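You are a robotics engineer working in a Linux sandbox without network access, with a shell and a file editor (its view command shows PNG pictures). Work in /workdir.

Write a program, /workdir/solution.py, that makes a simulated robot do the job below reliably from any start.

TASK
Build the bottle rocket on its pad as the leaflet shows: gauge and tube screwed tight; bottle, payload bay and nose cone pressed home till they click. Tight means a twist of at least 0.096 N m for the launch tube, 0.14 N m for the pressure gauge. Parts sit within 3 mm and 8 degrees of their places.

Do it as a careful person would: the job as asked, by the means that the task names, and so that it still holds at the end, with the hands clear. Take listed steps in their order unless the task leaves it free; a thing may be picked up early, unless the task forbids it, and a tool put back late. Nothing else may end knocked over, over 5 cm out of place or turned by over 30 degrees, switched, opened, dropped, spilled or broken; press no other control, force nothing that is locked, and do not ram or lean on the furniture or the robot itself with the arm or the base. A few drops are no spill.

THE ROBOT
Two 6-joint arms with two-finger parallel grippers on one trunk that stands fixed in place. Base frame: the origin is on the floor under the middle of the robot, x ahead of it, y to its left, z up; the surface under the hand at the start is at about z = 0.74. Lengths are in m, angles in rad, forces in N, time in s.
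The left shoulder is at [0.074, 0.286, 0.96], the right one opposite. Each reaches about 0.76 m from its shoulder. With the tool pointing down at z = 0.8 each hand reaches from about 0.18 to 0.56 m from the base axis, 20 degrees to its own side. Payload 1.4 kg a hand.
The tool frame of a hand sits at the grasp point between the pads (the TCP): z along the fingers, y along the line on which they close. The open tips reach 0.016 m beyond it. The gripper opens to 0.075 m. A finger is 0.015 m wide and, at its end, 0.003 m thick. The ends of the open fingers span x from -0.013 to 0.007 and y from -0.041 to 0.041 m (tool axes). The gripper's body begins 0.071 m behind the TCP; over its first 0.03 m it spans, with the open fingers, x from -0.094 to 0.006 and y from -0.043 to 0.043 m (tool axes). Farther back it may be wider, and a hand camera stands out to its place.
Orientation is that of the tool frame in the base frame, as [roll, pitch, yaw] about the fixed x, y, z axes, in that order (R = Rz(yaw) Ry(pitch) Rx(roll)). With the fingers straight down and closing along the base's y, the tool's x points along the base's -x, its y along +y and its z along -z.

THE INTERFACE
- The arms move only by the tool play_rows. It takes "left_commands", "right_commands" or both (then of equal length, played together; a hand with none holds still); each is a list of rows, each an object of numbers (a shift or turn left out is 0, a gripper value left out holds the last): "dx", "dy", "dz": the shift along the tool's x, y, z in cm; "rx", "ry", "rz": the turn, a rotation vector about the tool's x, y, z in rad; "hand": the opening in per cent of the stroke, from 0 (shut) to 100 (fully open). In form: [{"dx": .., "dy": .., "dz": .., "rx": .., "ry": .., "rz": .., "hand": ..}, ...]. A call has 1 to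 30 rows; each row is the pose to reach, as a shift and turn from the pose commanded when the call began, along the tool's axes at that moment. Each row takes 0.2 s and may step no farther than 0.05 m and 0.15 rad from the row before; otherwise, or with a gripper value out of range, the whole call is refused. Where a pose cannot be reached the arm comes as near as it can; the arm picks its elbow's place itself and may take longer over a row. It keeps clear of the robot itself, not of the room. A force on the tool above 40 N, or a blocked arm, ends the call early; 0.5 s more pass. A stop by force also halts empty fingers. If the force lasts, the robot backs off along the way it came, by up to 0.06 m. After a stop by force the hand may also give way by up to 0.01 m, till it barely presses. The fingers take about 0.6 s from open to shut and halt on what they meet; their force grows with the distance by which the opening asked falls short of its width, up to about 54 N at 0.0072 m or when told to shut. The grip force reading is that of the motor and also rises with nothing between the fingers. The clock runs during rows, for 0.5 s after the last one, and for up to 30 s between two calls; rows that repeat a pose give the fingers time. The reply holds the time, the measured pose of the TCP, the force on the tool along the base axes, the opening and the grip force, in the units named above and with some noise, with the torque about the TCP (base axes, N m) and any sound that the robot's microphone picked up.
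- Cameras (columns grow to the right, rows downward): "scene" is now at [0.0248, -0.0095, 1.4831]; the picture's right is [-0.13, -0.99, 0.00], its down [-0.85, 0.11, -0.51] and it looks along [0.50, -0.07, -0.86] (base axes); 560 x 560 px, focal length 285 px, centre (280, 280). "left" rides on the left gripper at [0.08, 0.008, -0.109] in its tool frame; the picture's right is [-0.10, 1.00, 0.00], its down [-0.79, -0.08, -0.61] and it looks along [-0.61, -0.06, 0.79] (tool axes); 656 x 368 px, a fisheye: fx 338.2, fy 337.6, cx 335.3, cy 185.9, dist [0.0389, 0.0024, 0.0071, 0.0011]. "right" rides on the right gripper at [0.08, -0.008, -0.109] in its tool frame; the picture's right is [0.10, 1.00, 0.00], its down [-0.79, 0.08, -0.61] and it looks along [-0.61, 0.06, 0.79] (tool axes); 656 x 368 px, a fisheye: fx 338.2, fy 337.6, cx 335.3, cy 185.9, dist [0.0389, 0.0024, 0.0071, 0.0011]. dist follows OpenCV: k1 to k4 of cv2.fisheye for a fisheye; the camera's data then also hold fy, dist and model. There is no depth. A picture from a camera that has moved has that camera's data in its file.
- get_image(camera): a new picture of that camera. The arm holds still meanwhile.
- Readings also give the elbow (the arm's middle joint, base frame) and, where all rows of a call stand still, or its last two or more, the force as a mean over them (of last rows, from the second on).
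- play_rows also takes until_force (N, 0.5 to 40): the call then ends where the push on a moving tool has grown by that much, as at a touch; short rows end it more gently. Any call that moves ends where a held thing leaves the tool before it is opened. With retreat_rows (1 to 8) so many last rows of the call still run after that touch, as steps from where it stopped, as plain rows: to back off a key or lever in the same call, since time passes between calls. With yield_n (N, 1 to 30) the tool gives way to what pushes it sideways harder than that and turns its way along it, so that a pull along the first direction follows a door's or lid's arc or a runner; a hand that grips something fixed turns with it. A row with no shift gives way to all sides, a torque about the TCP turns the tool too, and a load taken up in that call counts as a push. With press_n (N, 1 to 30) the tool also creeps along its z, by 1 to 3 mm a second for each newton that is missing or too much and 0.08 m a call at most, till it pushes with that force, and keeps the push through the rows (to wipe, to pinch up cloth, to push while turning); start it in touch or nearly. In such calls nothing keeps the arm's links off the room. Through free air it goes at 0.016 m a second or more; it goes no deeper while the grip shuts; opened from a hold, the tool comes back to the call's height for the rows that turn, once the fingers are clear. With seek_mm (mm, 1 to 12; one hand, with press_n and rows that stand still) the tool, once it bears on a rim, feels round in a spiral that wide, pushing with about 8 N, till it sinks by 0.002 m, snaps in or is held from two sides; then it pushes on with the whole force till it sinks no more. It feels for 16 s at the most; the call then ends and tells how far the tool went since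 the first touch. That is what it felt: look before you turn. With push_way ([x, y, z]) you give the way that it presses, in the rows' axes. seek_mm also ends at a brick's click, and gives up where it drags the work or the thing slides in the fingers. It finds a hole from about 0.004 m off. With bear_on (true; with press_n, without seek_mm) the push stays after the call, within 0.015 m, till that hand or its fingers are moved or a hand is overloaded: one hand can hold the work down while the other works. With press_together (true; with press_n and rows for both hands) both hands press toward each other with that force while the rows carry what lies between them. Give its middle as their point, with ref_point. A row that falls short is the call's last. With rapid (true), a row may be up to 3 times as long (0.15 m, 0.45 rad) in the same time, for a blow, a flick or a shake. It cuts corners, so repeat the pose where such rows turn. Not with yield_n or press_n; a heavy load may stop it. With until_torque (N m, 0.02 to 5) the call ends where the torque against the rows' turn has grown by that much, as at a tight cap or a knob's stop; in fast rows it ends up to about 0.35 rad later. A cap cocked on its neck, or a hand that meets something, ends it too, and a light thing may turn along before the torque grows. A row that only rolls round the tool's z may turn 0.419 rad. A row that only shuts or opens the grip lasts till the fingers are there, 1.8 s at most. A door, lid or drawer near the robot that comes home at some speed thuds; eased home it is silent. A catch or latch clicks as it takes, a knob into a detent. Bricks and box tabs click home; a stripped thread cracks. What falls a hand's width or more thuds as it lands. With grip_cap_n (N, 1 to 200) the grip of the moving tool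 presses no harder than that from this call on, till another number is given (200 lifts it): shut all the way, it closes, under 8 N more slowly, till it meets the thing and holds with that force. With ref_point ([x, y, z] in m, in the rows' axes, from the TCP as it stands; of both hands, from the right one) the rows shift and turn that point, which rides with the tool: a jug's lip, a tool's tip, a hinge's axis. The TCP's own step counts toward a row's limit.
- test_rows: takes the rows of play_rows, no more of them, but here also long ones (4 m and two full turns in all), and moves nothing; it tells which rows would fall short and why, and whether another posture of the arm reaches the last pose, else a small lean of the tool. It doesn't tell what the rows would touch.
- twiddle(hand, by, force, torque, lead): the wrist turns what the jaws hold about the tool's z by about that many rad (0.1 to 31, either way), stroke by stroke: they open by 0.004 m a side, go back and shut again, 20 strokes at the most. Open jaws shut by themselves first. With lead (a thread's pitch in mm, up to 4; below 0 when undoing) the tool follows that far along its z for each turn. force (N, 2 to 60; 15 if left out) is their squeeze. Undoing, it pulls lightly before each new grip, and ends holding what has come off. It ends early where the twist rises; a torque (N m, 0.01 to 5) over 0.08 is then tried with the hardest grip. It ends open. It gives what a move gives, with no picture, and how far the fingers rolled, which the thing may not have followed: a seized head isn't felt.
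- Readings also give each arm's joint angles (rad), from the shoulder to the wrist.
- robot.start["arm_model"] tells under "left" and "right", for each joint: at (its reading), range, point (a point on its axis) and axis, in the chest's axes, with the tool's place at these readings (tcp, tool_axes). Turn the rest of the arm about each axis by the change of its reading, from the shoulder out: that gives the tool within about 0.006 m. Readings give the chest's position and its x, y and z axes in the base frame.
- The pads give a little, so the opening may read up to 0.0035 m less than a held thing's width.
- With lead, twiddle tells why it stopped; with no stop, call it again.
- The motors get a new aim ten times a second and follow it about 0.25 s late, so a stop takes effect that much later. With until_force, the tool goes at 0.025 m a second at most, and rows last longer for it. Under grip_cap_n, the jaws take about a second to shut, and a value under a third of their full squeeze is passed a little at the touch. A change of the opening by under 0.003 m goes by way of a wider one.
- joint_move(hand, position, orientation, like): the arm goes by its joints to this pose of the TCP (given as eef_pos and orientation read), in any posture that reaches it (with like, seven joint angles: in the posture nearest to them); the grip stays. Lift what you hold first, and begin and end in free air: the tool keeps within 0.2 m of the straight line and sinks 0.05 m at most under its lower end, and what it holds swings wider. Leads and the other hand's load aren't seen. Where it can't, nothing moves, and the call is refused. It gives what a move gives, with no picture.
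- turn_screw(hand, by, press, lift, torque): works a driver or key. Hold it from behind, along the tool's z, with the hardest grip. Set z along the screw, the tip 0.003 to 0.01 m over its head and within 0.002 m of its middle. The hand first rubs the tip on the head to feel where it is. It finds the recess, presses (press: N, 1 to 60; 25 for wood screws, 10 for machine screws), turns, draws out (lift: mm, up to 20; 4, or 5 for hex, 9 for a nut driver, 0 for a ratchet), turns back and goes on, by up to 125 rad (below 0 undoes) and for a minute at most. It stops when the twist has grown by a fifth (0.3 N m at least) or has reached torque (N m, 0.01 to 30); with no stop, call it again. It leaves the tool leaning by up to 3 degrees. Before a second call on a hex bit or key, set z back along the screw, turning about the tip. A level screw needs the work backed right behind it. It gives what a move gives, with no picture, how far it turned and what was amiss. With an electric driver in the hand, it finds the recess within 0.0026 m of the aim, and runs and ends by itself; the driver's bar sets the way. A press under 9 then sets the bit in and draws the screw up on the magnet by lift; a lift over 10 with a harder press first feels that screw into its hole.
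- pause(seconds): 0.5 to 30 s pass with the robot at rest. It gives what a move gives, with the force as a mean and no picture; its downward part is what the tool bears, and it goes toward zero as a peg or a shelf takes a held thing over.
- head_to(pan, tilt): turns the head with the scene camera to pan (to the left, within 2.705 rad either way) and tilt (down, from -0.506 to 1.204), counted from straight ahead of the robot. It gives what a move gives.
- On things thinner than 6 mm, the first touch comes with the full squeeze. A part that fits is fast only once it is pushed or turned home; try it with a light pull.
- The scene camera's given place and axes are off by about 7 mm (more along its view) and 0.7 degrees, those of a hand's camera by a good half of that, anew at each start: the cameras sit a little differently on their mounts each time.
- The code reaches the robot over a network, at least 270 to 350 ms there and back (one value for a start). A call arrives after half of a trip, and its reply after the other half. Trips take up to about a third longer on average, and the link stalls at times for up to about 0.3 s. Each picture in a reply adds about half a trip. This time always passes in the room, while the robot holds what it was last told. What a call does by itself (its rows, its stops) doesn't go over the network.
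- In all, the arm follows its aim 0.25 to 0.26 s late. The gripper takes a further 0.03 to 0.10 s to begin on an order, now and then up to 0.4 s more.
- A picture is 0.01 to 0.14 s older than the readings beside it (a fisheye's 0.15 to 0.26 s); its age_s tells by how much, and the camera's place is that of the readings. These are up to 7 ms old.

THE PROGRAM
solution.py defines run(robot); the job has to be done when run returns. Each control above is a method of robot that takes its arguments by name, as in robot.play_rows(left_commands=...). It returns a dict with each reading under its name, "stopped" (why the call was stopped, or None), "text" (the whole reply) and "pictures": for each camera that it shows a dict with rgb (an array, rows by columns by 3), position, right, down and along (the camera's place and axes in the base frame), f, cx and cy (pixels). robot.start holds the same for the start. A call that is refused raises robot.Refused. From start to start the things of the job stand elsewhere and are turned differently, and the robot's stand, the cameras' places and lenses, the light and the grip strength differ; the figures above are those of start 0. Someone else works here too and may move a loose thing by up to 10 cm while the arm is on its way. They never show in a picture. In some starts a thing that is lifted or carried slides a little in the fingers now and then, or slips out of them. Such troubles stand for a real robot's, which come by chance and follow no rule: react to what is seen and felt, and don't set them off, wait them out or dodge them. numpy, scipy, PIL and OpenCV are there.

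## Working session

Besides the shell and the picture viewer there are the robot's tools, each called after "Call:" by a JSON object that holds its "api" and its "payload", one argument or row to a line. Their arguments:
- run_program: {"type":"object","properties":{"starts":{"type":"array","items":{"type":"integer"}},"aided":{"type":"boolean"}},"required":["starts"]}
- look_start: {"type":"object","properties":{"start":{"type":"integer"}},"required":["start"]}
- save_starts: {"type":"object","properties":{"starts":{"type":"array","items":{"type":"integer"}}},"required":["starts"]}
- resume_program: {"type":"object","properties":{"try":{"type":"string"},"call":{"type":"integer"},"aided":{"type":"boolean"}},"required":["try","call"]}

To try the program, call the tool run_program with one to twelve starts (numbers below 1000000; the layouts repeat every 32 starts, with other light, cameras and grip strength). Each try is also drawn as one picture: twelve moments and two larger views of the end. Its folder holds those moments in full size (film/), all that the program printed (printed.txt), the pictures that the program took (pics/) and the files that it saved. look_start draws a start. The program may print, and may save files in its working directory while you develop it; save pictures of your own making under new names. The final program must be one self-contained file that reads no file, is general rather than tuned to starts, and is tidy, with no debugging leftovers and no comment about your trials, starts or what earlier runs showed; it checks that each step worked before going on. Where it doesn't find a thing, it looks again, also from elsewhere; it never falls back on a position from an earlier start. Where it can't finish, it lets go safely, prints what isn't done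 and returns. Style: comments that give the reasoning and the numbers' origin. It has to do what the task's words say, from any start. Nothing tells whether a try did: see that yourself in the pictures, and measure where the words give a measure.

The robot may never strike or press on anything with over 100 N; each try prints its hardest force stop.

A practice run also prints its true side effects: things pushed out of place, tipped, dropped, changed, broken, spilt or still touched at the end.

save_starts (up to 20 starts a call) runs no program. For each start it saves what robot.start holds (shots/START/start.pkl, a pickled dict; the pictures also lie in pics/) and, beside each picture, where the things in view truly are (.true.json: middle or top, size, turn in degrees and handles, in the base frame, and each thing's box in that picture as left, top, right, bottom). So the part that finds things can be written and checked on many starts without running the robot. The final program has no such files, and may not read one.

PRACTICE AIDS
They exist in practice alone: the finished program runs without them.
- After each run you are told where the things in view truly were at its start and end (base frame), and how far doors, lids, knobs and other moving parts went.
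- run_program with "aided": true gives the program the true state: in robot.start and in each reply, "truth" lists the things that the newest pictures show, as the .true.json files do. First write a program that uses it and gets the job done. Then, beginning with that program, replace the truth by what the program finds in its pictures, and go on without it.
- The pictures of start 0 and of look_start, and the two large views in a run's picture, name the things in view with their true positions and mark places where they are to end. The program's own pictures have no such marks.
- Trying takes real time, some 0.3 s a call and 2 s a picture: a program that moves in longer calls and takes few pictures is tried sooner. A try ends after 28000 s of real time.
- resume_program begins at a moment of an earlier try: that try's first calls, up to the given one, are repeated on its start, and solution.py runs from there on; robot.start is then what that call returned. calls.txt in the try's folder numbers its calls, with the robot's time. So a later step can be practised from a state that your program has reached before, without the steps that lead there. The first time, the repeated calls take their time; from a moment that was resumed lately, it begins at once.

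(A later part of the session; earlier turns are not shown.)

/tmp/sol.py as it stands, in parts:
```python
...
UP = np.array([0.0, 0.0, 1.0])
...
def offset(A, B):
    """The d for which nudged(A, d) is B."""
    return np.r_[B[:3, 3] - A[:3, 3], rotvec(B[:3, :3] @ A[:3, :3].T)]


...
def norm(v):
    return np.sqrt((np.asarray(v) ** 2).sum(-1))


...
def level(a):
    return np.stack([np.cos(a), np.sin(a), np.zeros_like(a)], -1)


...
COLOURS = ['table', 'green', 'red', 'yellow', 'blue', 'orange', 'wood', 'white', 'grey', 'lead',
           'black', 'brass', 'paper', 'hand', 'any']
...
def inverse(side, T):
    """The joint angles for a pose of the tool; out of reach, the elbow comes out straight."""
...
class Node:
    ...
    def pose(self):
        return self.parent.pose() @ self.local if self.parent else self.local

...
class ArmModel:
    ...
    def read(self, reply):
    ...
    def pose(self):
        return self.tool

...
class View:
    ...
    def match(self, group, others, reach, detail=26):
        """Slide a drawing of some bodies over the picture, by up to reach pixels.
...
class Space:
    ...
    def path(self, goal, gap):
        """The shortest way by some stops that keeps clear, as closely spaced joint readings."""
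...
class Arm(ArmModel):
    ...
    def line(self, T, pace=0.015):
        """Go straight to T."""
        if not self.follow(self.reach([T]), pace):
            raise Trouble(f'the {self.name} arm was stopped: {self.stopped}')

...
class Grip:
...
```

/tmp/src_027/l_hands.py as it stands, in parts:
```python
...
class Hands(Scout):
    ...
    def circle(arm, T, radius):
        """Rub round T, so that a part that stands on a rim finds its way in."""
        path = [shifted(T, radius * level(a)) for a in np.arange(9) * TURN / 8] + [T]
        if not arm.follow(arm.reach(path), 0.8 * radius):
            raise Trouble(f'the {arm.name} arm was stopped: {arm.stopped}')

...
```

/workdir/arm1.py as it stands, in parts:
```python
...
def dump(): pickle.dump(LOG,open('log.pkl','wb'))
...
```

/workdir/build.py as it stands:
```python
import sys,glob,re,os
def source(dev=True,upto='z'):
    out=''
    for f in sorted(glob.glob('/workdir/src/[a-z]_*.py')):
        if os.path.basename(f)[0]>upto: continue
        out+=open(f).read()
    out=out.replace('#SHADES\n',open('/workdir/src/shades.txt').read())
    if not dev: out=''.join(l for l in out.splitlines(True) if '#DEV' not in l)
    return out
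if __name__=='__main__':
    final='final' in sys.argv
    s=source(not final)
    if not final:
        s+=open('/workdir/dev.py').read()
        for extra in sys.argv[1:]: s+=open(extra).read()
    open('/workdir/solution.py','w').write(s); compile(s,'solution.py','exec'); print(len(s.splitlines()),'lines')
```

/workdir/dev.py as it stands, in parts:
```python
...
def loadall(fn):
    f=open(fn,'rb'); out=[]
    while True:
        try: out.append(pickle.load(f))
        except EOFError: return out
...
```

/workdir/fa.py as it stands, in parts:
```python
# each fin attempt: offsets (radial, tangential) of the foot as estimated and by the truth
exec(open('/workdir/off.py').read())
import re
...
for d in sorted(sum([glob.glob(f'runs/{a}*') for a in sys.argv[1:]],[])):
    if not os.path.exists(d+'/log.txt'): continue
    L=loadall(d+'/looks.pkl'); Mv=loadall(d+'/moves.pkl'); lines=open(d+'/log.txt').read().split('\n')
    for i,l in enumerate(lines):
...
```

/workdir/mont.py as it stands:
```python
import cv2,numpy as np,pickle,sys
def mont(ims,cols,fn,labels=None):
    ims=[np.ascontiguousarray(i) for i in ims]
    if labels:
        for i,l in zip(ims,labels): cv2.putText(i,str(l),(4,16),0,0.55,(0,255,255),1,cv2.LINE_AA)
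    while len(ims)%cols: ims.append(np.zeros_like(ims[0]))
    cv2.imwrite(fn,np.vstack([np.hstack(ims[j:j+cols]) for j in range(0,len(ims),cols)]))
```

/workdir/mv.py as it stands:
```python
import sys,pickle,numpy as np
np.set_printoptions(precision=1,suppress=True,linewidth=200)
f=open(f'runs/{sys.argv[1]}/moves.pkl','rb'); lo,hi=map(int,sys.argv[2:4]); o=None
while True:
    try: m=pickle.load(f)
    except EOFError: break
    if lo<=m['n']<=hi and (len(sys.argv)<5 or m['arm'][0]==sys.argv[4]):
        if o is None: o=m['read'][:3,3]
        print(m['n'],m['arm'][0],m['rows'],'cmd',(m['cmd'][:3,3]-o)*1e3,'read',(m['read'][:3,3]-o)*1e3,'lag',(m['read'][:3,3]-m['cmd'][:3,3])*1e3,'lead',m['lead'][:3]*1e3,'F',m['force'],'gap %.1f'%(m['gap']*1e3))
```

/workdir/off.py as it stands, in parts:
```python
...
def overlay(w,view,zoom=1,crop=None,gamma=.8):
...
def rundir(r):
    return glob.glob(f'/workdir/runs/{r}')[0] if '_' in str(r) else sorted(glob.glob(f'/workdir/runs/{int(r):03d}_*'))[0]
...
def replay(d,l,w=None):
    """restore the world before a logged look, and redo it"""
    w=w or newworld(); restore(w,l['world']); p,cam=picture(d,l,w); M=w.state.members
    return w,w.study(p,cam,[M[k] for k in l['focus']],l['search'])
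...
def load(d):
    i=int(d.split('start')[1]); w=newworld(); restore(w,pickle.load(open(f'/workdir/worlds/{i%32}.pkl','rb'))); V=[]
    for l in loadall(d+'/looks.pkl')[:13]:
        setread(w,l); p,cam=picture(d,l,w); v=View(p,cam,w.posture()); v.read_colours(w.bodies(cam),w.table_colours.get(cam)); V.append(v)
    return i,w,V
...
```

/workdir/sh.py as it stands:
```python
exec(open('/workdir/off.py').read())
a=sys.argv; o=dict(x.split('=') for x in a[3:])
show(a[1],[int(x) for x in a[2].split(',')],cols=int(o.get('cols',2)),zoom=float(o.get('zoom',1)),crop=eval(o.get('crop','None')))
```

View /workdir/v/a.png

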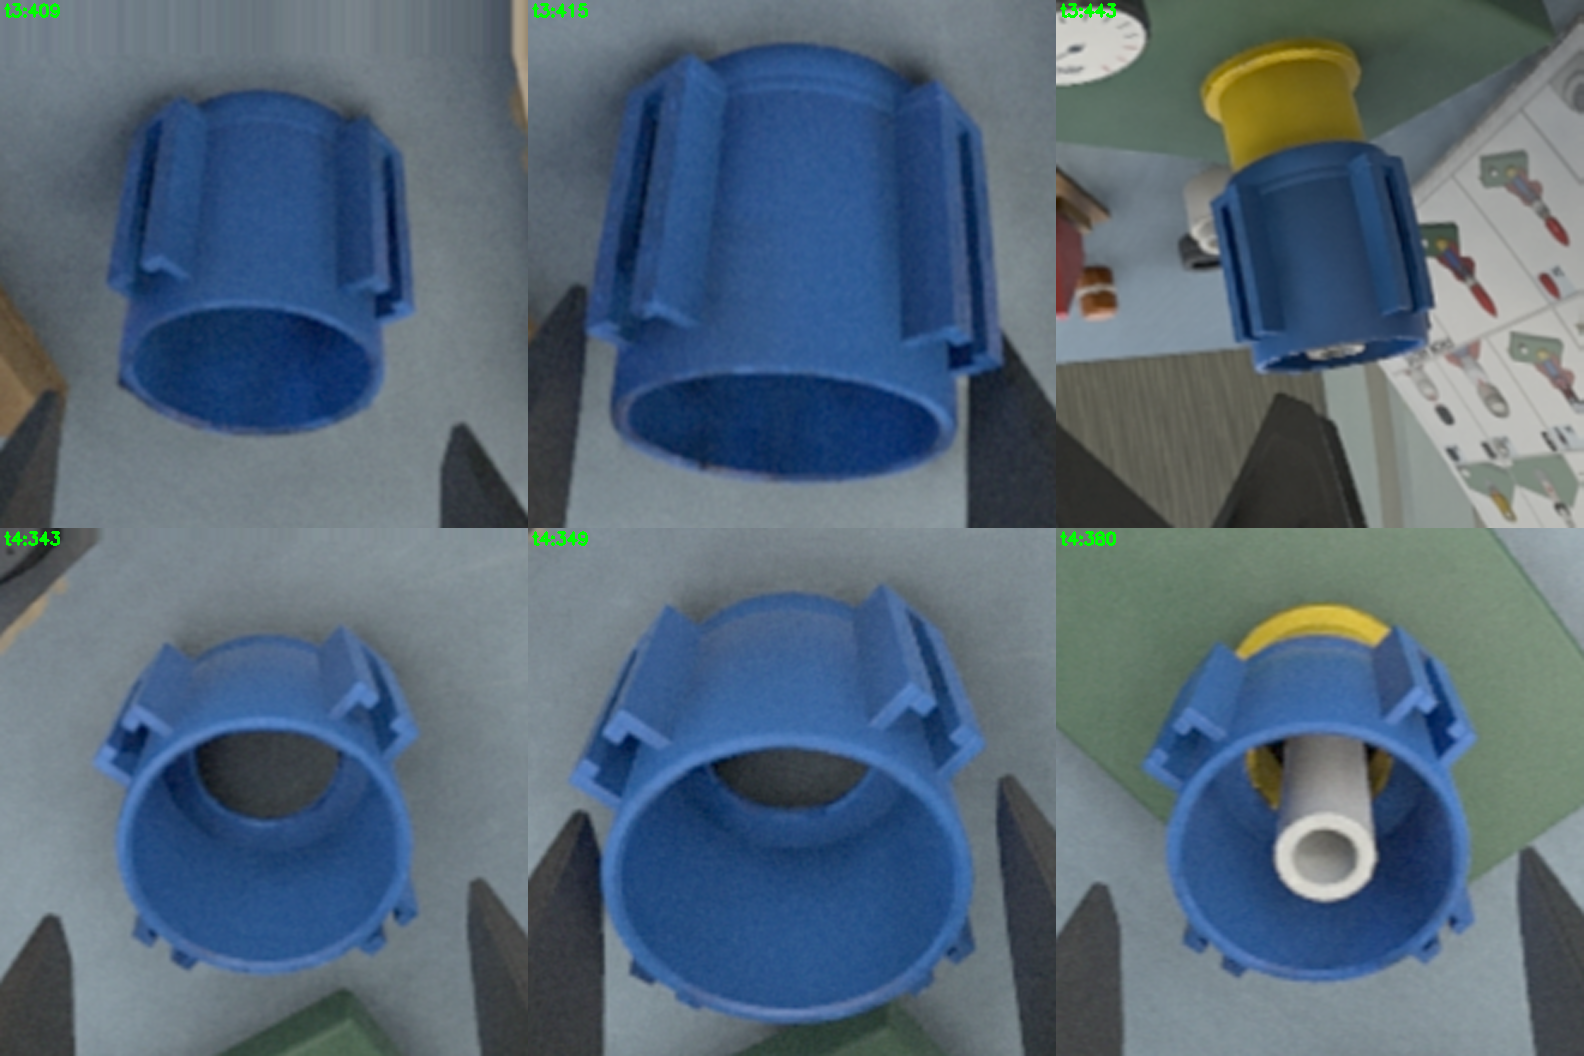

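```bash
cd /workdir && export OMP_NUM_THREADS=1 OPENBLAS_NUM_THREADS=1 && cat > jd.py <<'E'
# small steps in free air while aligning
exec(open('/workdir/off.py').read())
import re
out=[]
for d in sorted(glob.glob('runs/030*')+glob.glob('runs/029*')+glob.glob('runs/028*')):
    if not os.path.exists(d+'/log.txt') or not os.path.exists(d+'/moves.pkl'): continue
    Mv={m['n']:m for m in loadall(d+'/moves.pkl')}; lines=open(d+'/log.txt').read().split('\n'); cur=[]
    for l in lines:
        m=re.match(r'\[(\d+)\]   to ([\d.-]+) h ([\d.-]+)',l)
        if m: cur.append((int(m[1]),float(m[3])))
        m=re.match(r'\[(\d+)\] aligned (\w+) in (\d)',l)
        if m:
            seq=cur[-int(m[3])-1:]; mouth=dict(gauge=11.5,tube=16,seal=79,collar=28,can=8,fin=44.3,bottle=71,bay=22,ballast=8,chute=5,nose=8.6)[m[2]]
            if seq and seq[0][0] in Mv:
                arm=Mv[seq[0][0]]['arm']; prev=[k for k in Mv if k<seq[0][0] and Mv[k]['arm']==arm]
                ns=prev[-1:]+[n for n,h in seq if h>mouth+.7 and n in Mv]; s=1 if arm=='left' else -1
                out.append(dict(run=d,kind=m[2],side=s,n=ns,c=np.array([inverse(s,Mv[n]['cmd']) for n in ns]),q=np.array([Mv[n]['q'] for n in ns]),cmd=np.array([Mv[n]['cmd'] for n in ns]),read=np.array([Mv[n]['read'] for n in ns])))
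            cur=[]
pickle.dump(out,open('jd.pkl','wb')); print(len(out),sum(len(o['n'])-1 for o in out))
im=np.full((800,1500,3),255,np.uint8)
for j in range(6):
    ox,oy=250+500*(j%3),200+400*(j//3); k=9
    cv2.line(im,(ox-240,oy),(ox+240,oy),(180,180,180)); cv2.line(im,(ox,oy-190),(ox,oy+190),(180,180,180)); cv2.line(im,(ox-180,oy+180),(ox+180,oy-180),(200,200,255))
    for t in (-20,-10,10,20): cv2.line(im,(ox+t*k,oy-4),(ox+t*k,oy+4),(0,0,0)); cv2.line(im,(ox-4,oy+t*k),(ox+4,oy+t*k),(0,0,0))
    for o in out:
        for e,dq in zip((o['c'][1:]-o['q'][:-1])[:,j]*1e3,np.diff(o['q'],axis=0)[:,j]*1e3):
            if abs(e)<26 and abs(dq)<21: cv2.circle(im,(int(ox+k*e),int(oy-k*dq)),1,(0,0,0),-1)
    cv2.putText(im,f'joint {j}: dq vs demand',(ox-230,oy-170),0,.5,(255,0,0))
cv2.imwrite('v/a.png',im)
E
python3 jd.py
```

```text
170 593
```

View /workdir/v/a.png

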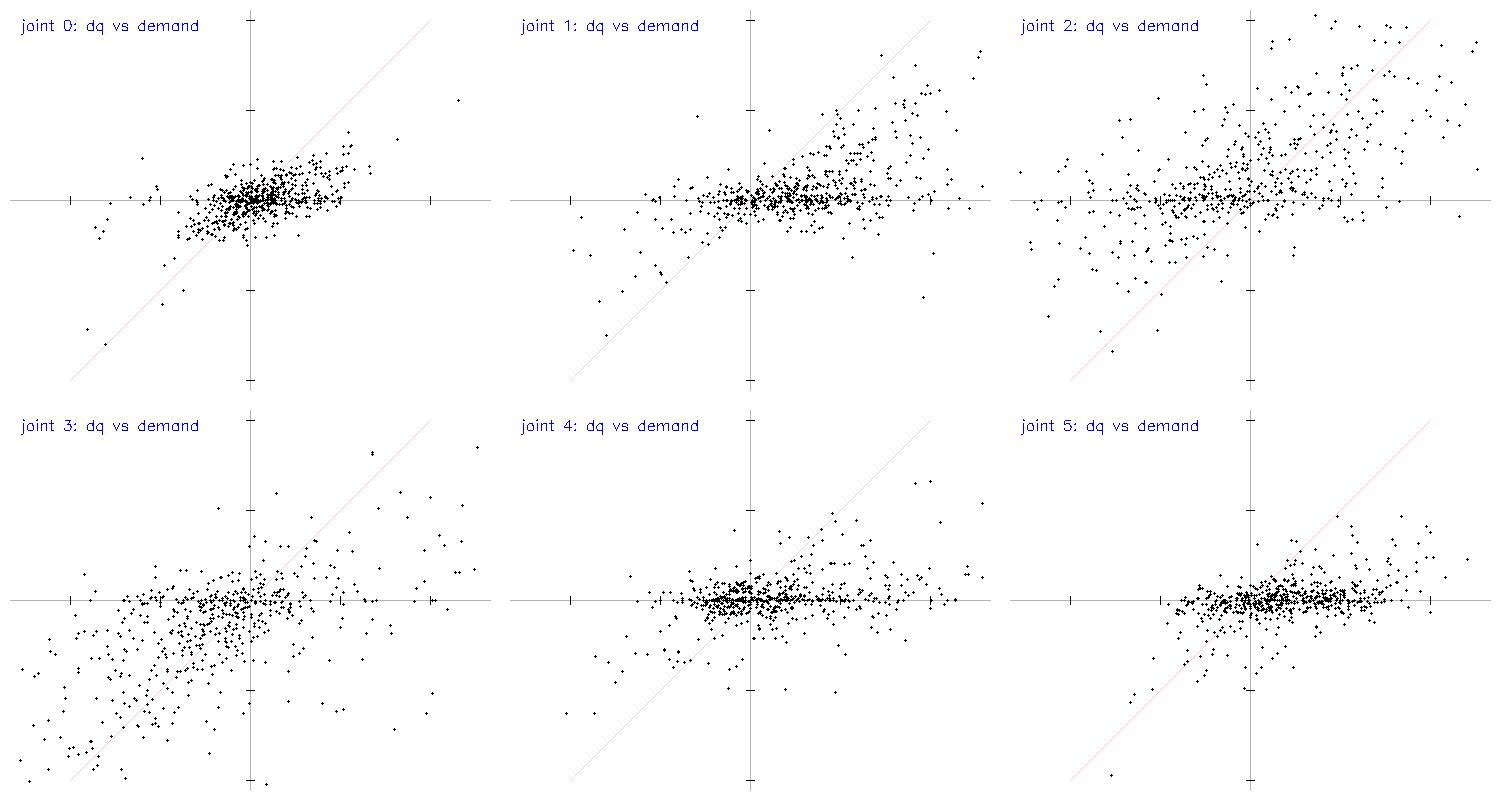

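```bash
cd /workdir && export OMP_NUM_THREADS=1 OPENBLAS_NUM_THREADS=1 && cat > jd2.py <<'E'
exec(open('/workdir/off.py').read())
O=pickle.load(open('jd.pkl','rb'))
# in tool space: radial, tangential, vertical
X=[];Y=[]
for o in O:
    u=level(o['q'][0,0]); B=np.array([u,np.cross(UP,u),UP])
    p=o['read'][:,:3,3]@B.T*1e3; c=o['cmd'][:,:3,3]@B.T*1e3; lag=c-p
    for i in range(1,len(p)):
        X.append(np.r_[c[i]-c[i-1],lag[i-1],(c[i-1]-c[i-2]) if i>1 else np.full(3,np.nan),(p[i-1]-p[i-2]) if i>1 else np.full(3,np.nan),1]); Y.append(p[i]-p[i-1])
X,Y=np.array(X),np.array(Y); ok=np.isfinite(X).all(1)
for k in range(3):
    for cols in ([0,1,2,12],[0,1,2,3,4,5,12],list(range(13))):
        A=X[ok][:,cols]; b=np.linalg.lstsq(A,Y[ok,k],rcond=None)[0]; r=Y[ok,k]-A@b
        print('rtv'[k],b,'res %.2f'%r.std(),'mad %.2f'%(1.48*np.median(abs(r))))
small=(norm(X[:,:3])<0.6); print(small.sum(),Y[small].std(0),Y[small].mean(0),(norm(Y[small])<0.11).mean())
for lo,hi in((0,.5),(.5,1),(1,2),(2,5)):
    s=(-X[:,2]>=lo)&(-X[:,2]<hi); E=Y[s]-X[s,:3]; print(lo,hi,s.sum(),'mean',E.mean(0),'std',E.std(0))
# calls that repeat the pose
E=[]
for d in glob.glob('runs/030*'):
    last={}
    for m in loadall(d+'/moves.pkl'):
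        l=last.get(m['arm']); last[m['arm']]=m
        if l is not None and np.allclose(l['cmd'],m['cmd']) and not m['opt'] and m['rows']==2: E.append(np.r_[offset(l['read'],m['read'])*1e3,m['n']-l['n']])
E=np.array(E); print(len(E),E.std(0),np.median(abs(E),0)); print(E[:25])
E
python3 jd2.py
```

```text
r [ 0.67  0.12 -0.24 -0.06] res 0.68 mad 0.48
r [ 0.69  0.13 -0.07  0.13 -0.02 -0.11 -0.17] res 0.63 mad 0.55
r [ 0.64  0.15 -0.12  0.09 -0.01 -0.1   0.14 -0.05  0.06 -0.03  0.04  0.01 -0.09] res 0.61 mad 0.52
t [ 0.06  1.03 -0.07 -0.07] res 0.56 mad 0.41
t [ 0.03  0.97 -0.09 -0.    0.09  0.01 -0.08] res 0.54 mad 0.44
t [-0.02  0.7  -0.11 -0.01  0.09  0.01  0.07  0.22  0.01 -0.04 -0.29 -0.01 -0.1 ] res 0.53 mad 0.40
v [ 0.1   0.15  0.31 -0.39] res 1.01 mad 0.80
v [ 0.18  0.1   0.46 -0.08  0.01 -0.01 -0.24] res 0.98 mad 0.78
v [ 0.15  0.16  0.27 -0.08  0.03 -0.01  0.06 -0.15  0.22  0.01  0.05 -0.08 -0.22] res 0.97 mad 0.76
127 [0.44 0.47 0.68] [ 0.04 -0.07 -0.31] 0.1968503937007874
0 0.5 299 mean [ 0.02 -0.06 -0.03] std [0.56 0.52 0.82]
0.5 1 68 mean [ 0.02  0.11 -0.25] std [0.7  0.62 1.06]
1 2 92 mean [-0.03  0.03 -0.22] std [0.67 0.68 1.39]
2 5 88 mean [0.46 0.02 0.72] std [1.46 0.8  2.24]
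142 [0.81 0.73 1.1  3.23 3.46 9.53 1.01] [0.4  0.4  0.3  1.73 1.5  2.   1.  ]
[[ -0.2   -0.3   -0.1    0.     0.     0.     1.  ]
 [ -1.1    0.4   -1.7   -0.38  -2.79  -1.72   1.  ]
 [  0.2    0.     0.3   -2.37  -1.84  -6.     1.  ]
 [ -0.5   -1.    -0.7   -3.41   1.12  -9.36   1.  ]
 [ -0.1    0.2   -0.1   -0.79  -0.61   2.     1.  ]
 [ -0.6   -0.1   -0.1    1.78   2.61  -0.13   1.  ]
 [ -0.4    0.8    0.2    4.7    4.3  -28.31   1.  ]
 [  0.4    0.9   -0.3    3.77  -2.3  -36.69   1.  ]
 [ -0.3    0.1   -0.2    0.     0.     0.     1.  ]
 [  1.6    0.8    0.2   -0.03  -7.16  -3.19   1.  ]
 [  0.1    0.1   -0.2    1.66  -1.12  -4.     1.  ]
 [  0.3    0.5    0.3    2.47  -1.7   -5.     1.  ]
 [  0.1    1.1    0.     0.55   1.28 -21.77   1.  ]
 [  0.1    1.6    0.4    5.09   3.54 -25.76   1.  ]
 [  0.3   -0.4   -0.3   -0.     0.    -5.     1.  ]
 [  1.4   -1.3    0.4   -2.48 -11.84   1.25   1.  ]
 [  0.3   -0.4   -0.2    2.07   0.84   0.05   1.  ]
 [ -0.2   -0.2    0.     0.     0.     0.     1.  ]
 [ -0.5    0.1   -0.2   -4.48   0.47   0.61   1.  ]
 [ -0.1   -0.4   -0.5   -1.89   0.65  -2.     1.  ]
 [  0.1    0.2    0.     0.    -0.     2.     1.  ]
 [ -1.     0.5   -0.7   -0.9    2.     2.45   1.  ]
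 [  0.1    0.2    0.     0.     0.     0.     1.  ]
 [ -0.1    0.1   -0.1    0.     0.     0.     1.  ]
 [ -0.2   -0.1   -0.1    2.73  -0.14   5.73   1.  ]]
```

```bash
cd /workdir && cat > ms.py <<'E'
import re,glob,math,collections
S=collections.defaultdict(list)
for d in sorted(glob.glob('runs/030*')):
    cur=None
    for l in open(d+'/log.txt'):
        m=re.match(r'\[(\d+)\] aligned (\w+)',l)
        if m: cur=[m[2],d[14:],m[1],[]]; S[m[2]].append(cur); continue
        m=re.match(r'\[(\d+)\]   (to [\d.-]+|press) h ([\d.-]+) off \[ *([\d.-]+) +([\d.-]+)',l)
        if m and cur: cur[3].append((m[2][0],float(m[3]),math.hypot(float(m[4]),float(m[5]))))
        elif 'look' in l: cur=None
for k,v in S.items():
    for c in v:
        if k!='fin' or c[3] and c[3][-1][1]<30: print(k,c[1],c[2],' '.join(f"{'P' if a=='p' else ''}{h:.0f}/{m:.1f}" for a,h,m in c[3]))
E
python3 ms.py
```

```text
gauge 12 58 13/1.2 10/0.6 9/0.8 5/0.5 P5/0.8
gauge 2 54 12/1.1 11/1.8 10/1.0
gauge 2 66 13/0.8 10/0.4 5/0.7 P5/0.8
gauge 3 59 11/0.4 6/0.8 P5/1.0
gauge 4 61 11/2.8 11/2.6
gauge 4 72 13/1.4 9/0.4 5/0.7 P6/0.6
gauge 8 54 11/1.4 8/0.8 5/0.3 P5/0.4
tube 12 170 16/0.2 13/1.0 9/0.4 6/0.4 P6/0.1
tube 2 181 12/1.0 11/0.7 6/0.2 P6/0.3
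tube 3 175 18/2.2 14/1.9 14/1.3
tube 3 192 16/1.4 14/0.7 9/1.0 6/1.4 P6/1.6
tube 4 185 17/0.8 14/0.5 13/0.3 6/1.1 P6/1.3
tube 8 168 12/0.4 9/0.9 9/0.5 6/0.7 P6/0.5
seal 12 270 80/0.5 76/0.7 73/0.6 69/0.2
seal 2 292 79/1.1 76/1.3 75/2.1 72/2.3 72/2.3
seal 3 334 79/1.9 77/1.8 76/2.6
seal 3 357 79/0.3 76/0.3 73/0.2 67/0.2
seal 4 287 78/0.4 77/1.7 73/3.0 69/2.4
seal 8 287 80/0.6 77/0.4 75/1.3 68/1.3
collar 12 314 30/1.2 26/1.1 21/1.6 13/1.4 5/1.2 -0/1.3 P-1/1.2
collar 3 394 26/0.4 25/0.9 22/0.3 15/0.2 6/0.2 -0/1.3 P-0/0.5
collar 4 329 27/0.9 22/0.4 14/0.4 7/0.6 -1/0.7 P-1/0.3
collar 8 324 30/1.1 25/0.8 22/0.4 13/0.8 5/0.3 -0/0.3 P-0/0.8
can 12 356 9/1.2 5/0.6 2/1.2 -0/0.9 P-0/0.6
can 3 435 10/2.1 6/1.4 0/1.2 P-0/1.8
can 4 371 7/2.2 2/1.2 1/1.0 0/1.3 P0/0.9
can 8 370 6/0.7 4/0.3 -1/0.6 P-1/0.7
fin 12 424 44/1.0 40/1.1 37/0.8 29/1.1 21/1.7 13/1.4 6/1.6 0/1.3
fin 12 466 41/0.1 38/0.2 32/0.8 25/1.2 16/1.0 8/1.6 1/1.6
fin 12 665 45/2.6 44/4.5 42/9.7 40/14.7 38/17.7 37/19.7 34/22.6 28/26.1 25/28.6 24/29.5 P28/18.4
fin 12 817 46/2.1 44/4.3 38/3.3 31/3.2 22/3.3 15/3.7 6/3.1 -0/3.6
fin 12 954 46/2.5 42/1.9 38/1.9 29/1.8 21/1.9 14/1.9 5/2.0 0/2.0
fin 12 1058 43/2.0 39/1.9 30/1.5 22/1.1 14/0.8 6/1.4 -0/0.9
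fin 3 490 45/0.5 42/1.3 39/0.4 31/0.6 22/1.3 14/1.0 7/1.2 1/0.7
fin 3 544 41/0.4 38/0.9 30/1.3 25/0.7 18/0.5 11/0.8 3/1.5 1/1.1
fin 3 672 48/0.8 43/0.1 39/0.6 31/0.2 24/0.5 16/1.1 8/0.6 2/0.9 2/0.8
fin 3 785 43/0.4 40/0.8 33/0.3 25/1.0 18/1.2 9/0.4 1/0.4 0/0.5
fin 4 422 44/0.7 41/0.7 38/0.6 30/0.6 22/0.3 13/1.0 6/0.6 1/0.7
fin 4 488 46/1.2 43/1.2 39/1.0 32/1.4 24/1.6 16/1.7 7/0.9 2/2.0 2/2.0
fin 4 549 41/0.6 37/0.7 28/0.9 21/1.2 15/0.7 9/1.2 1/1.0
fin 4 620 43/0.9 37/1.3 30/0.9 25/1.0 16/1.0 10/0.9 3/1.3 -0/1.3
fin 8 452 40/0.1 35/0.6 29/1.4 20/1.4 12/1.4 5/1.6 0/1.3
fin 8 524 43/0.9 40/1.1 33/1.0 25/1.0 18/1.4 10/1.7 1/1.3 -0/1.7
fin 8 581 42/0.4 40/0.8 34/0.4 25/1.1 18/0.8 10/0.9 2/0.6 -0/0.9
fin 8 685 44/1.2 41/0.8 38/0.9 30/1.2 22/1.7 14/1.9 6/1.8 0/1.7
bottle 12 1096 71/1.1 70/2.0 66/3.6 56/3.1 49/2.9 40/2.4 33/2.0 24/1.9 16/1.7 8/1.5 1/1.7 P-0/0.9
bottle 3 845 71/0.8 70/1.5 65/1.7 56/2.1 50/1.7 43/1.9 35/2.1 30/2.7 21/1.6 14/2.8 6/2.8 1/2.7 P-1/2.4 P-1/2.0
bottle 4 679 71/2.5 71/6.8
bottle 4 692 69/1.1 66/0.6 59/0.5 52/0.6 45/0.4 38/0.4 29/0.4 21/0.5 14/1.9 6/2.7 1/2.8 P-1/0.2
bottle 8 731 69/1.5 66/1.0 58/1.1 51/0.9 42/0.6 34/0.4 26/0.9 17/0.4 10/0.4 1/0.6 1/1.2 P-1/1.1 P-1/1.4
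bay 12 1163 34/11.0 34/12.3
bay 12 1179 35/10.2 35/11.8
bay 12 1195 35/9.7 34/11.6
bay 12 1253 
bay 3 892 19/0.5 16/2.0 14/2.7 P2/2.6 P1/1.4 P0/1.4
bay 4 778 18/0.5 9/0.9 4/0.7 1/1.3 1/1.6 P-0/0.7
bay 8 776 21/1.4 19/0.6 15/0.7 7/0.3 2/0.7 0/0.4 P0/0.5
ballast 3 931 8/1.1 3/0.7 2/0.9 0/1.5 P0/0.9
ballast 4 813 10/0.5 6/0.8 4/1.1 4/2.7 P4/0.8
ballast 8 812 5/0.5 2/0.6 2/2.0 2/2.2 P2/0.6
chute 3 974 6/0.6 2/0.6 -1/0.2 P-1/0.1
chute 4 848 4/0.4 -0/0.4 P-0/2.4
chute 8 848 6/0.6 2/0.4 -0/0.3 P-0/0.4
nose 3 1013 8/0.6 7/0.1 3/1.1 2/1.7 P-0/0.3 P-0/0.5
nose 4 882 11/0.9 7/0.3 3/0.4 2/2.3 1/1.4 P-1/1.6
nose 8 883 8/0.4 6/0.2 2/0.4 1/0.9 P-0/1.0
```

```bash
cd /workdir && awk -F'[][]' '($2>=825 && $2<=845) || ($2>=864 && $2<=870) || ($2>=916 && $2<=931) || ($2>=966 && $2<=1030)' runs/030_start12/log.txt | grep -v "   to " | cut -c1-150; echo; awk -F'[][]' '$2>=686 && $2<=760' runs/030_start3/log.txt | grep -v "   to " | cut -c1-150
```

```text
[829] look l | fin nan e[35.9 63.7 -0. ] t0/1
[830] look r | fin -0.91 e[35.9 63.7 -0. ] t0/1
[830] home? fin [0. 0. 0.] lean 0.0 score -0.91
[830] helper worth 2.2 far 0.2
[832] look l | fin -0.15 e[35.9 63.7 -0. ] t0/1
[833] look r | fin -0.91 e[35.9 63.7 -0. ] t0/1
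[833] home? fin [0. 0. 0.] lean 0.0 score -0.15
[833] helper worth 2.1 far 0.2
[835] look l | fin -0.19 e[35.9 63.7 -0. ] t0/1
[836] look r | fin -0.76 e[35.8 63.7 -0. ] t0/1
[836] home? fin [0. 0. 0.] lean 0.0 score -0.19
[836] TROUBLE the fin does not sit in its place
[836] === fin
[836] === seek fin
[843]   find fin [(-0.02, [0.39, 0.13]), (-0.51, [0.39, 0.13]), (0.49, [0.37, 0.09]), (0.73, [0.42, 0.1]), (0.72, [0.43, 0.12])] None
[843] === aside bottle
[843] leg 2.6 left tilt 30 goal
[845] look l | bottle 0.92 e[ 9.5 -2.1  0.6] t0/0
[866] look l | bottle 0.78 e[ 9.  -0.7  0.5] t0/0
[866] leg 5.7 left tilt 0 goal
[868] look l | fin 0.77 e[-14.7  -8.2  28. ] t0/90
[868] TROUBLE the fin has moved
[868] === fin
[868] leg 4.4 right tilt 20 goal
[868] turn can -106
[870] look l | can 0.34 e[ 9.9 -0.9  0.9] t0/0
[918] look r | can 0.94 e[ 8.  -1.   1.1] t0/0
[918] home? can [-0.3  0.1  0.1] lean 0.3 score 0.94
[918] leg 3.7 right tilt 40 goal
[920] look r | fin 0.92 e[ 8.8 -1.3  0.1] t0/0
[925] look r | fin 0.88 e[ 8.8 -1.3  0.2] t0/0
[927] gap 3.6
[929] look r | fin 0.91 e[ 8.4 -1.4  0.5] t0/0
[929] leg 4.1 right tilt 40 goal
[931] look r | can 0.91 e[ 8.4 -1.   0.8] t1/0 | fin 0.82 e[ 8.1 -0.8  1.3] t0/1
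[966] look l | fin 0.75 e[ 6.8 -2.4  1.1] t1/1
[967] look r | fin 0.87 e[ 8.  -2.5  0.5] t1/1
[967] home? fin [0.  1.  0.8] lean 0.5 score 0.87
[967] mark
[967] === fin
[967] leg 3.7 left tilt 10 goal
[970] look l | fin 0.76 e[ 5.8 20.3 28. ] t0/90
[970] TROUBLE the fin has moved
[970] === fin
[970] leg 3.4 left tilt 10 goal
[972] look l | fin 0.78 e[-14.2  -8.7  28. ] t0/90
[972] TROUBLE the fin has moved
[972] === fin
[972] leg 4.2 left tilt 20 goal
[974] look l | fin 0.40 e[-10.5  -0.8  28. ] t0/90
[980] look l | fin 0.88 e[ 8.2 -1.3  0.6] t90/90
[980] TROUBLE the fin has moved
[980] === fin
[980] leg 13.4 left tilt 120 air
[980] turn can -95
[982] look l | can 0.91 e[ 8.2 -2.7  0.8] t0/0
[987] look l | can 0.84 e[ 8.2 -2.7  0.8] t0/0
[989] gap 59.2
[996] look l | can 0.92 e[ 7.9 -1.3  1.3] t0/0
[996] home? can [ 1.  -0.4  0.4] lean 0.5 score 0.92
[996] leg 15.5 left tilt 120 air
[998] look l | fin 0.99 e[ 8.3 -2.3 -0.5] t90/90
[1004] look l | fin 1.00 e[ 8.3 -2.4 -0.5] t90/90
[1007] gap 54.4
[1009] look l | fin 1.00 e[ 8.4 -2.5  0. ] t90/91
[1009] leg 7.3 left tilt 121 air
[1011] look l | fin 0.97 e[ 7.2 -3.6  0.4] t116/115
[1013] look r | fin 0.40 e[ 8.8 -3.3  0.6] t116/115
[1019] look r | fin 0.41 e[ 8.8 -3.3  0.7] t116/115
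[1022] gap 3.6
[1026] look r | fin 0.34 e[ 7.8 -3.2  1. ] t116/115
[1026] leg 4.5 right tilt 60 goal
[1028] look r | can 0.91 e[ 7.5 -1.5  1. ] t0/0 | fin 0.77 e[ 7.5 -1.8  0.9] t1/1
[1030] helper worth 2.7 far 0.25

[686] look r | fin 0.82 e[1.2 1.4 1.1] t1/1
[686] home? fin [-1.3 -0.3  1.9] lean 0.8 score 0.98
[686] mark
[686] === fin
[686] leg 4.8 right tilt 10 goal
[686] turn can -91
[689] look r | can 0.89 e[-0.6  1.7  0.7] t0/0
[695] look r | can 0.82 e[-0.6  1.7  0.7] t0/0
[698] gap 59.2
[704] look r | can 0.93 e[-0.6  2.6  1.1] t0/0
[704] home? can [-0.7 -0.8  0.2] lean 0.3 score 0.93
[704] leg 3.1 right tilt 10 goal
[706] look r | fin 0.93 e[2.1 2.3 0.1] t0/0
[711] look r | fin 0.79 e[2.  2.2 0.1] t0/0
[717] gap 6.1
[719] TROUBLE the fin is not well between the fingers
[719] === fin
[719] === seek fin
[725]   find fin [(0.83, [0.44, -0.16]), (0.74, [0.44, -0.16])] rack
[725] leg 3.1 right tilt 10 goal
[727] look r | fin 0.95 e[ 0.8  0.9 -0.2] t0/0
[733] look r | fin 0.75 e[0.9 1.  0. ] t0/0
[735] gap 6.1
[737] TROUBLE the fin is not well between the fingers
[737] === fin
[737] === seek fin
[743]   find fin [(0.81, [0.44, -0.16]), (0.75, [0.44, -0.16])] rack
[743] leg 3.9 right tilt 20 goal
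[745] look r | fin 0.91 e[-0.1  1.9 -0.7] t0/0
[749] look r | fin 0.86 e[ 0.   1.8 -0.7] t0/0
[751] gap 3.5
[753] look r | fin 0.86 e[ 0.6  0.7 -0. ] t0/1
[753] leg 3.0 right tilt 20 goal
[755] look r | can 0.91 e[-0.4  2.5  0.7] t0/0 | fin 0.87 e[-0.   1.5  0.8] t0/0
[757] helper worth 2.7 far 0.25
[759] look l | can 0.92 e[-0.4  2.4  0.7] t0/0 | fin 0.89 e[0.6 1.6 0.6] t0/1
[760] look r | can 0.92 e[-0.4  2.4  0.8] t0/0 | fin 0.88 e[0.3 1.8 0.5] t0/1
```

```bash
cd /workdir && export OMP_NUM_THREADS=1 OPENBLAS_NUM_THREADS=1 && python3 sh.py 030_start3 706,711,733,749 && python3 mv.py 030_start3 705 719 r | cut -c1-200; cat fg.py
```

```text
705 r 19 cmd [ 3.1 -0.3  2.9] read [0. 0. 0.] lag [-3.1  0.3 -2.9] lead [0. 0. 3.] F [-0.7  0.2 -0.2] gap 20.8
707 r 1 cmd [ 2.3 -0.8  3.2] read [ 0.1 -0.4  0.1] lag [-2.2  0.4 -3.1] lead [0. 0. 3.] F [1.2 0.3 0. ] gap 20.8
708 r 1 cmd [ 4.3 -1.1  3.3] read [ 0.7 -1.3  0.2] lag [-3.6 -0.2 -3.1] lead [ 2.  -0.3  3.1] F [ 1.3 -0.2 -0.8] gap 20.8
709 r 3 cmd [  1.1   4.  -31.2] read [  0.8   2.2 -28.6] lag [-0.3 -1.8  2.6] lead [ 2.  -0.3  3.1] F [ 0.9 -0.7  1. ] gap 20.8
710 r 5 cmd [ -1.2   7.9 -48.2] read [ -0.8   6.1 -47.8] lag [ 0.4 -1.8  0.4] lead [ 0.6  1.7 -2.1] F [ 0.1 -0.2  0.1] gap 20.8
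712 r 1 cmd [ -2.1   8.  -48.1] read [ -1.5   6.5 -48.3] lag [ 0.6 -1.5 -0.2] lead [ 0.6  1.7 -2.1] F [1.6 0.7 1. ] gap 20.8
713 r 1 cmd [ -3.2   7.8 -46.1] read [ -5.    5.7 -47.8] lag [-1.8 -2.1 -1.7] lead [-0.5  1.5 -0.1] F [-1.6 -0.4 -0.1] gap 20.8
714 r 1 cmd [ -1.    8.3 -46.1] read [ -1.7   7.1 -46.2] lag [-0.7 -1.2 -0.1] lead [ 1.6  2.  -0.1] F [ 3.3  0.2 -1.2] gap 20.8
715 r 1 cmd [ -1.8   7.5 -46.1] read [ -1.5   6.5 -46.4] lag [ 0.3 -1.  -0.3] lead [ 0.8  1.2 -0.1] F [0.2 0.3 0.8] gap 20.8
716 r 1 cmd [ -2.8   7.3 -46.1] read [ -4.    6.1 -49.1] lag [-1.2 -1.2 -3. ] lead [-0.2  1.  -0.1] F [ 2.   0.7 -0.4] gap 20.8
717 r 6 cmd [ -2.8   7.3 -46.1] read [ -5.    6.2 -48.2] lag [-2.2 -1.1 -2.1] lead [-0.2  1.  -0.1] F [-1.4  0.5 -0.1] gap 6.1
718 r 2 cmd [ -2.8   7.3 -46.1] read [ -5.    6.1 -47.8] lag [-2.2 -1.2 -1.7] lead [-0.2  1.  -0.1] F [-0.5  0.3  0.1] gap 19.8
719 r 4 cmd [-0.6  0.2 -1.7] read [-4.4  0.1 -6.6] lag [-3.8 -0.1 -4.9] lead [-0.2  1.  -0.1] F [ 1.   0.6 -1.2] gap 19.8
exec(open('/workdir/off.py').read())
poly=np.float32([(f,z) for z,f,b,*_ in FINGER[:3]]+[(b,z) for z,f,b,*_ in FINGER[:3]][::-1])
P=np.array([(x,0,z) for x in (0,4.1) for z in range(0,65,2)])*MM
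def margin(g):
    Q=carry(inv(g.pose),P)*1e3
    return min(-cv2.pointPolygonTest(poly,(float(q[0]),float(q[2])),True) for q in Q)
for g in good_grips('fin'): print(round(g.point[0]*1e3),round(math.degrees(math.atan2(g.pose[0,2],-g.pose[2,2]))),round(g.pose[0,0]),'%.1f'%margin(g),'cost %.2f'%g.cost)
m=np.array([margin(g) for g in odd_grips('fin') if g.width<.01]); print(len(m),(m<0).sum(),(m<2).sum())
for l in loadall('runs/029_start3/looks.pkl'):
    if l['n'] in (578,583,590,636,653,674,714) and l['grip']: g=Grip(**l['grip']); print(l['n'],g.point*1e3,g.pose[:3,2],margin(g))
```

View /workdir/v/a.png

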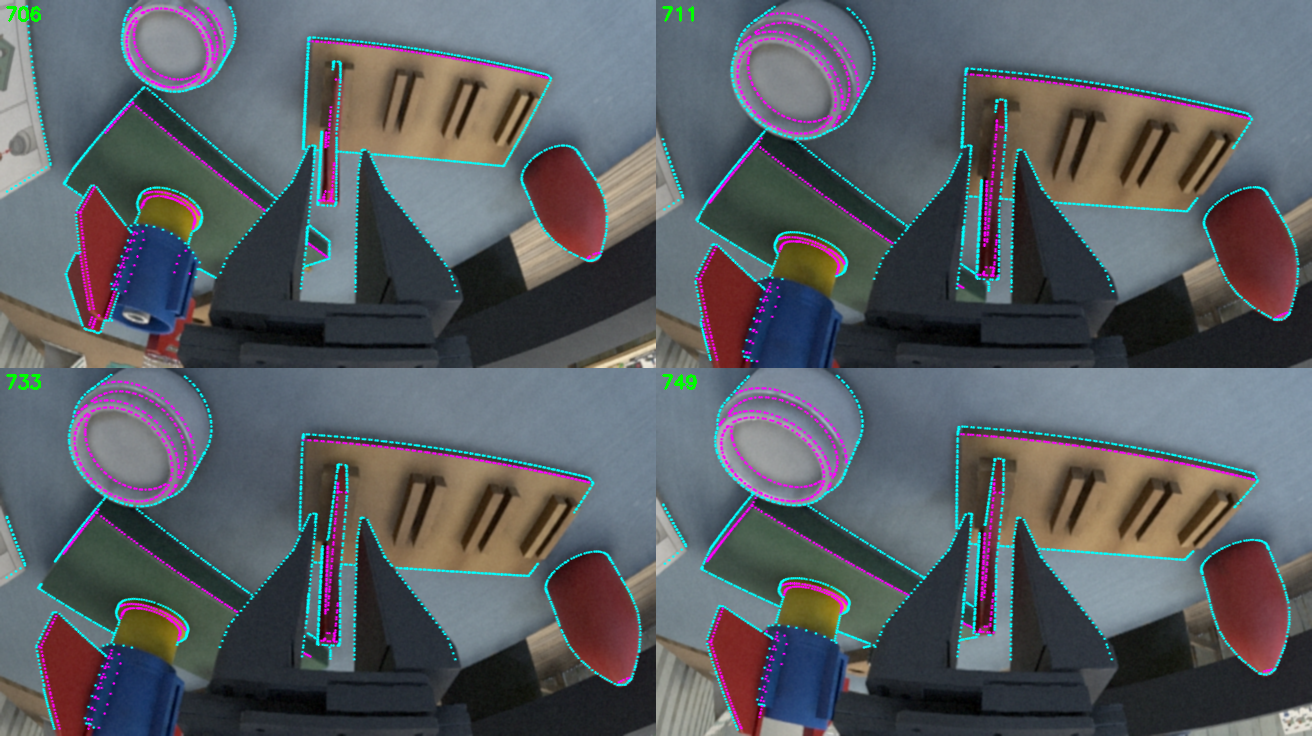

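```bash
cd /workdir && export OMP_NUM_THREADS=1 OPENBLAS_NUM_THREADS=1 && sed -i '/^for l in loadall/,$d' fg.py && cat >> fg.py <<'E'
for r in sys.argv[1:]:
  for d in sorted(glob.glob(f'runs/{r}*')):
    seen=None
    for l in loadall(d+'/looks.pkl'):
        if l['grip'] and l['grip']['width']<.005:
            g=Grip(**l['grip']); k=(round(g.point[0]*1e3),round(math.degrees(math.atan2(g.pose[0,2],-g.pose[2,2]))),round(g.pose[0,0]))
            if k!=seen: print(d[5:],l['n'],k,end='; ')
            seen=k
    print()
E
python3 fg.py 030 029
```

```text
30 -20 1 4.8 cost 0.03
30 -30 1 9.6 cost 0.00
30 -40 1 13.8 cost 0.03
30 -50 1 13.1 cost 0.12
30 -60 1 12.7 cost 0.28
30 -70 0 12.7 cost 0.50
38 -10 1 3.6 cost 0.12
38 -20 1 11.0 cost 0.28
38 -30 1 17.8 cost 0.50
38 -40 1 23.7 cost 0.78
38 -50 1 23.3 cost 1.12
38 -60 1 23.3 cost 1.50
38 -70 0 23.5 cost 1.50
27 -40 -1 10.2 cost 0.00
27 -30 -1 11.2 cost 0.03
27 -20 -1 12.6 cost 0.12
27 -10 -1 14.3 cost 0.28
27 0 -1 16.3 cost 0.50
27 10 -1 11.8 cost 0.78
27 20 -1 6.7 cost 1.12
27 30 -1 1.2 cost 1.50
153 4 5
030_start12 381 (30, -20, 1); 030_start12 450 (30, -30, 1); 030_start12 493 (27, 10, -1); 030_start12 929 (30, -40, 1); 030_start12 1026 (30, -60, 1); 

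030_start3 476 (27, -30, -1); 030_start3 515 (38, -10, 1); 030_start3 753 (38, -20, 1); 
030_start4 409 (27, -30, -1); 030_start4 447 (38, -10, 1); 
030_start8 390 (38, -10, 1); 

029_start3 582 (27, -30, -1); 029_start3 678 (30, -20, 1); 029_start3 718 (27, 40, -1); 029_start3 823 (30, -20, 1); 
```

```bash
cd /workdir && export OMP_NUM_THREADS=1 OPENBLAS_NUM_THREADS=1 && cat src/shades.txt 2>/dev/null | grep -n "white\|table\|paper\|grey" ; cat build.py; grep -h "look.*bay" runs/030_start12/log.txt | head -14 | cut -c1-120; cat > lk.py <<'E'
# picture, likeness to a colour less that to the table: lk.py colour RUN:n,n ...
exec(open('/workdir/off.py').read())
c=COLOURS.index(sys.argv[1]); ims=[]
for a in sys.argv[2:]:
    r,ns=a.split(':'); d=rundir(r); L={l['n']:l for l in loadall(d+'/looks.pkl')}
    for n in map(int,ns.split(',')):
        w,v=replay(d,L[n]); im=overlay(w,v); s=v.size[::-1]
        g=np.float32(v.likeness[c]).reshape(s); t=np.float32(v.likeness[0]).reshape(s)
        k=np.uint8(np.dstack([t,g,g])*255); row=np.hstack([cv2.resize(x,(560,314)) for x in(im,k)]); cv2.putText(row,f'{r}:{n}',(4,16),0,.55,(0,255,0),2); ims.append(row)
cv2.imwrite('v/a.png',np.vstack(ims))
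E
python3 lk.py white 030_start12:1121 030_start3:212,227
```

```text
2:    ('table', 0.000, 0.000, -0.010, 0.021, 0.029, 0.140, -0.59, 0.00, 0.00),
3:    ('table', 0.015, -0.020, -0.240, 0.028, 0.038, 0.140, -0.70, 0.00, 0.00),
4:    ('table', 0.025, -0.035, 0.480, 0.022, 0.028, 0.160, -0.60, 0.00, 0.00),
14:    ('white', 0.110, -0.080, -0.300, 0.035, 0.045, 0.220, -0.75, 0.00, 0.00),
15:    ('white', 0.110, -0.092, 0.022, 0.050, 0.067, 0.195, -0.87, 0.07, 0.03),
16:    ('white', 0.133, -0.113, 0.300, 0.024, 0.034, 0.194, -0.74, 0.09, -0.04),
17:    ('grey', 0.081, -0.072, -0.502, 0.042, 0.044, 0.422, 0.09, 0.20, -0.06),
24:    ('paper', 0.120, -0.090, 0.080, 0.035, 0.045, 0.300, -0.70, 0.00, 0.00),
import sys,glob,re,os
def source(dev=True,upto='z'):
    out=''
    for f in sorted(glob.glob('/workdir/src/[a-z]_*.py')):
        if os.path.basename(f)[0]>upto: continue
        out+=open(f).read()
    out=out.replace('#SHADES\n',open('/workdir/src/shades.txt').read())
    if not dev: out=''.join(l for l in out.splitlines(True) if '#DEV' not in l)
    return out
if __name__=='__main__':
    final='final' in sys.argv
    s=source(not final)
    if not final:
        s+=open('/workdir/dev.py').read()
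        for extra in sys.argv[1:]: s+=open(extra).read()
    open('/workdir/solution.py','w').write(s); compile(s,'solution.py','exec'); print(len(s.splitlines()),'lines')
[1116] look r | bay 0.33 e[ 8.  -3.1  0.3] t0/0
[1121] look r | bay 0.07 e[ 8.1 -3.   0.4] t0/0
[1129] look r | bay 0.67 e[ 9.8  7.  13.3] t88/0
[1138] look r | bay 0.57 e[ 9.8  6.9 13.2] t88/0
[1146] look r | bay 0.36 e[13.2 -1.2 13.3] t88/6
[1148] look r | bay -0.24 e[  0.3 -14.6   3.1] t0/87 | bottle nan e[ 7.8 -2.2  0.1] t0/0
[1152] look l | bay nan e[ -0.2 -13.6   1.9] t1/89 | bottle 0.72 e[ 7.3 -2.4  0.1] t1/2
[1153] look r | bay -0.20 e[ -0.2 -14.    1.9] t1/89 | bottle nan e[ 7.4 -2.2  0.4] t1/2
[1156] look l | bay nan e[ -0.1 -15.    1.4] t2/89 | bottle 0.62 e[ 6.4 -4.2 -0.6] t1/5
[1157] look r | bay -0.17 e[ -0.2 -15.    1.2] t2/89 | bottle nan e[ 6.4 -4.2 -0.6] t1/5
[1168] look l | bay 0.09 e[ -0.7 -15.1   1.8] t1/89 | bottle 0.71 e[ 7.4 -3.1 -0.7] t1/2
[1169] look r | bay -0.15 e[ -1.2 -15.    2. ] t1/89 | bottle 0.72 e[ 7.4 -2.1  0.4] t1/2
[1172] look l | bay nan e[ -0.6 -16.1   1.9] t1/87 | bottle 0.59 e[ 6.4 -4.1 -0.6] t1/4
[1173] look r | bay -0.12 e[ -0.6 -16.1   1.8] t1/87 | bottle 0.55 e[ 6.4 -4.1 -0.6] t1/4
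```

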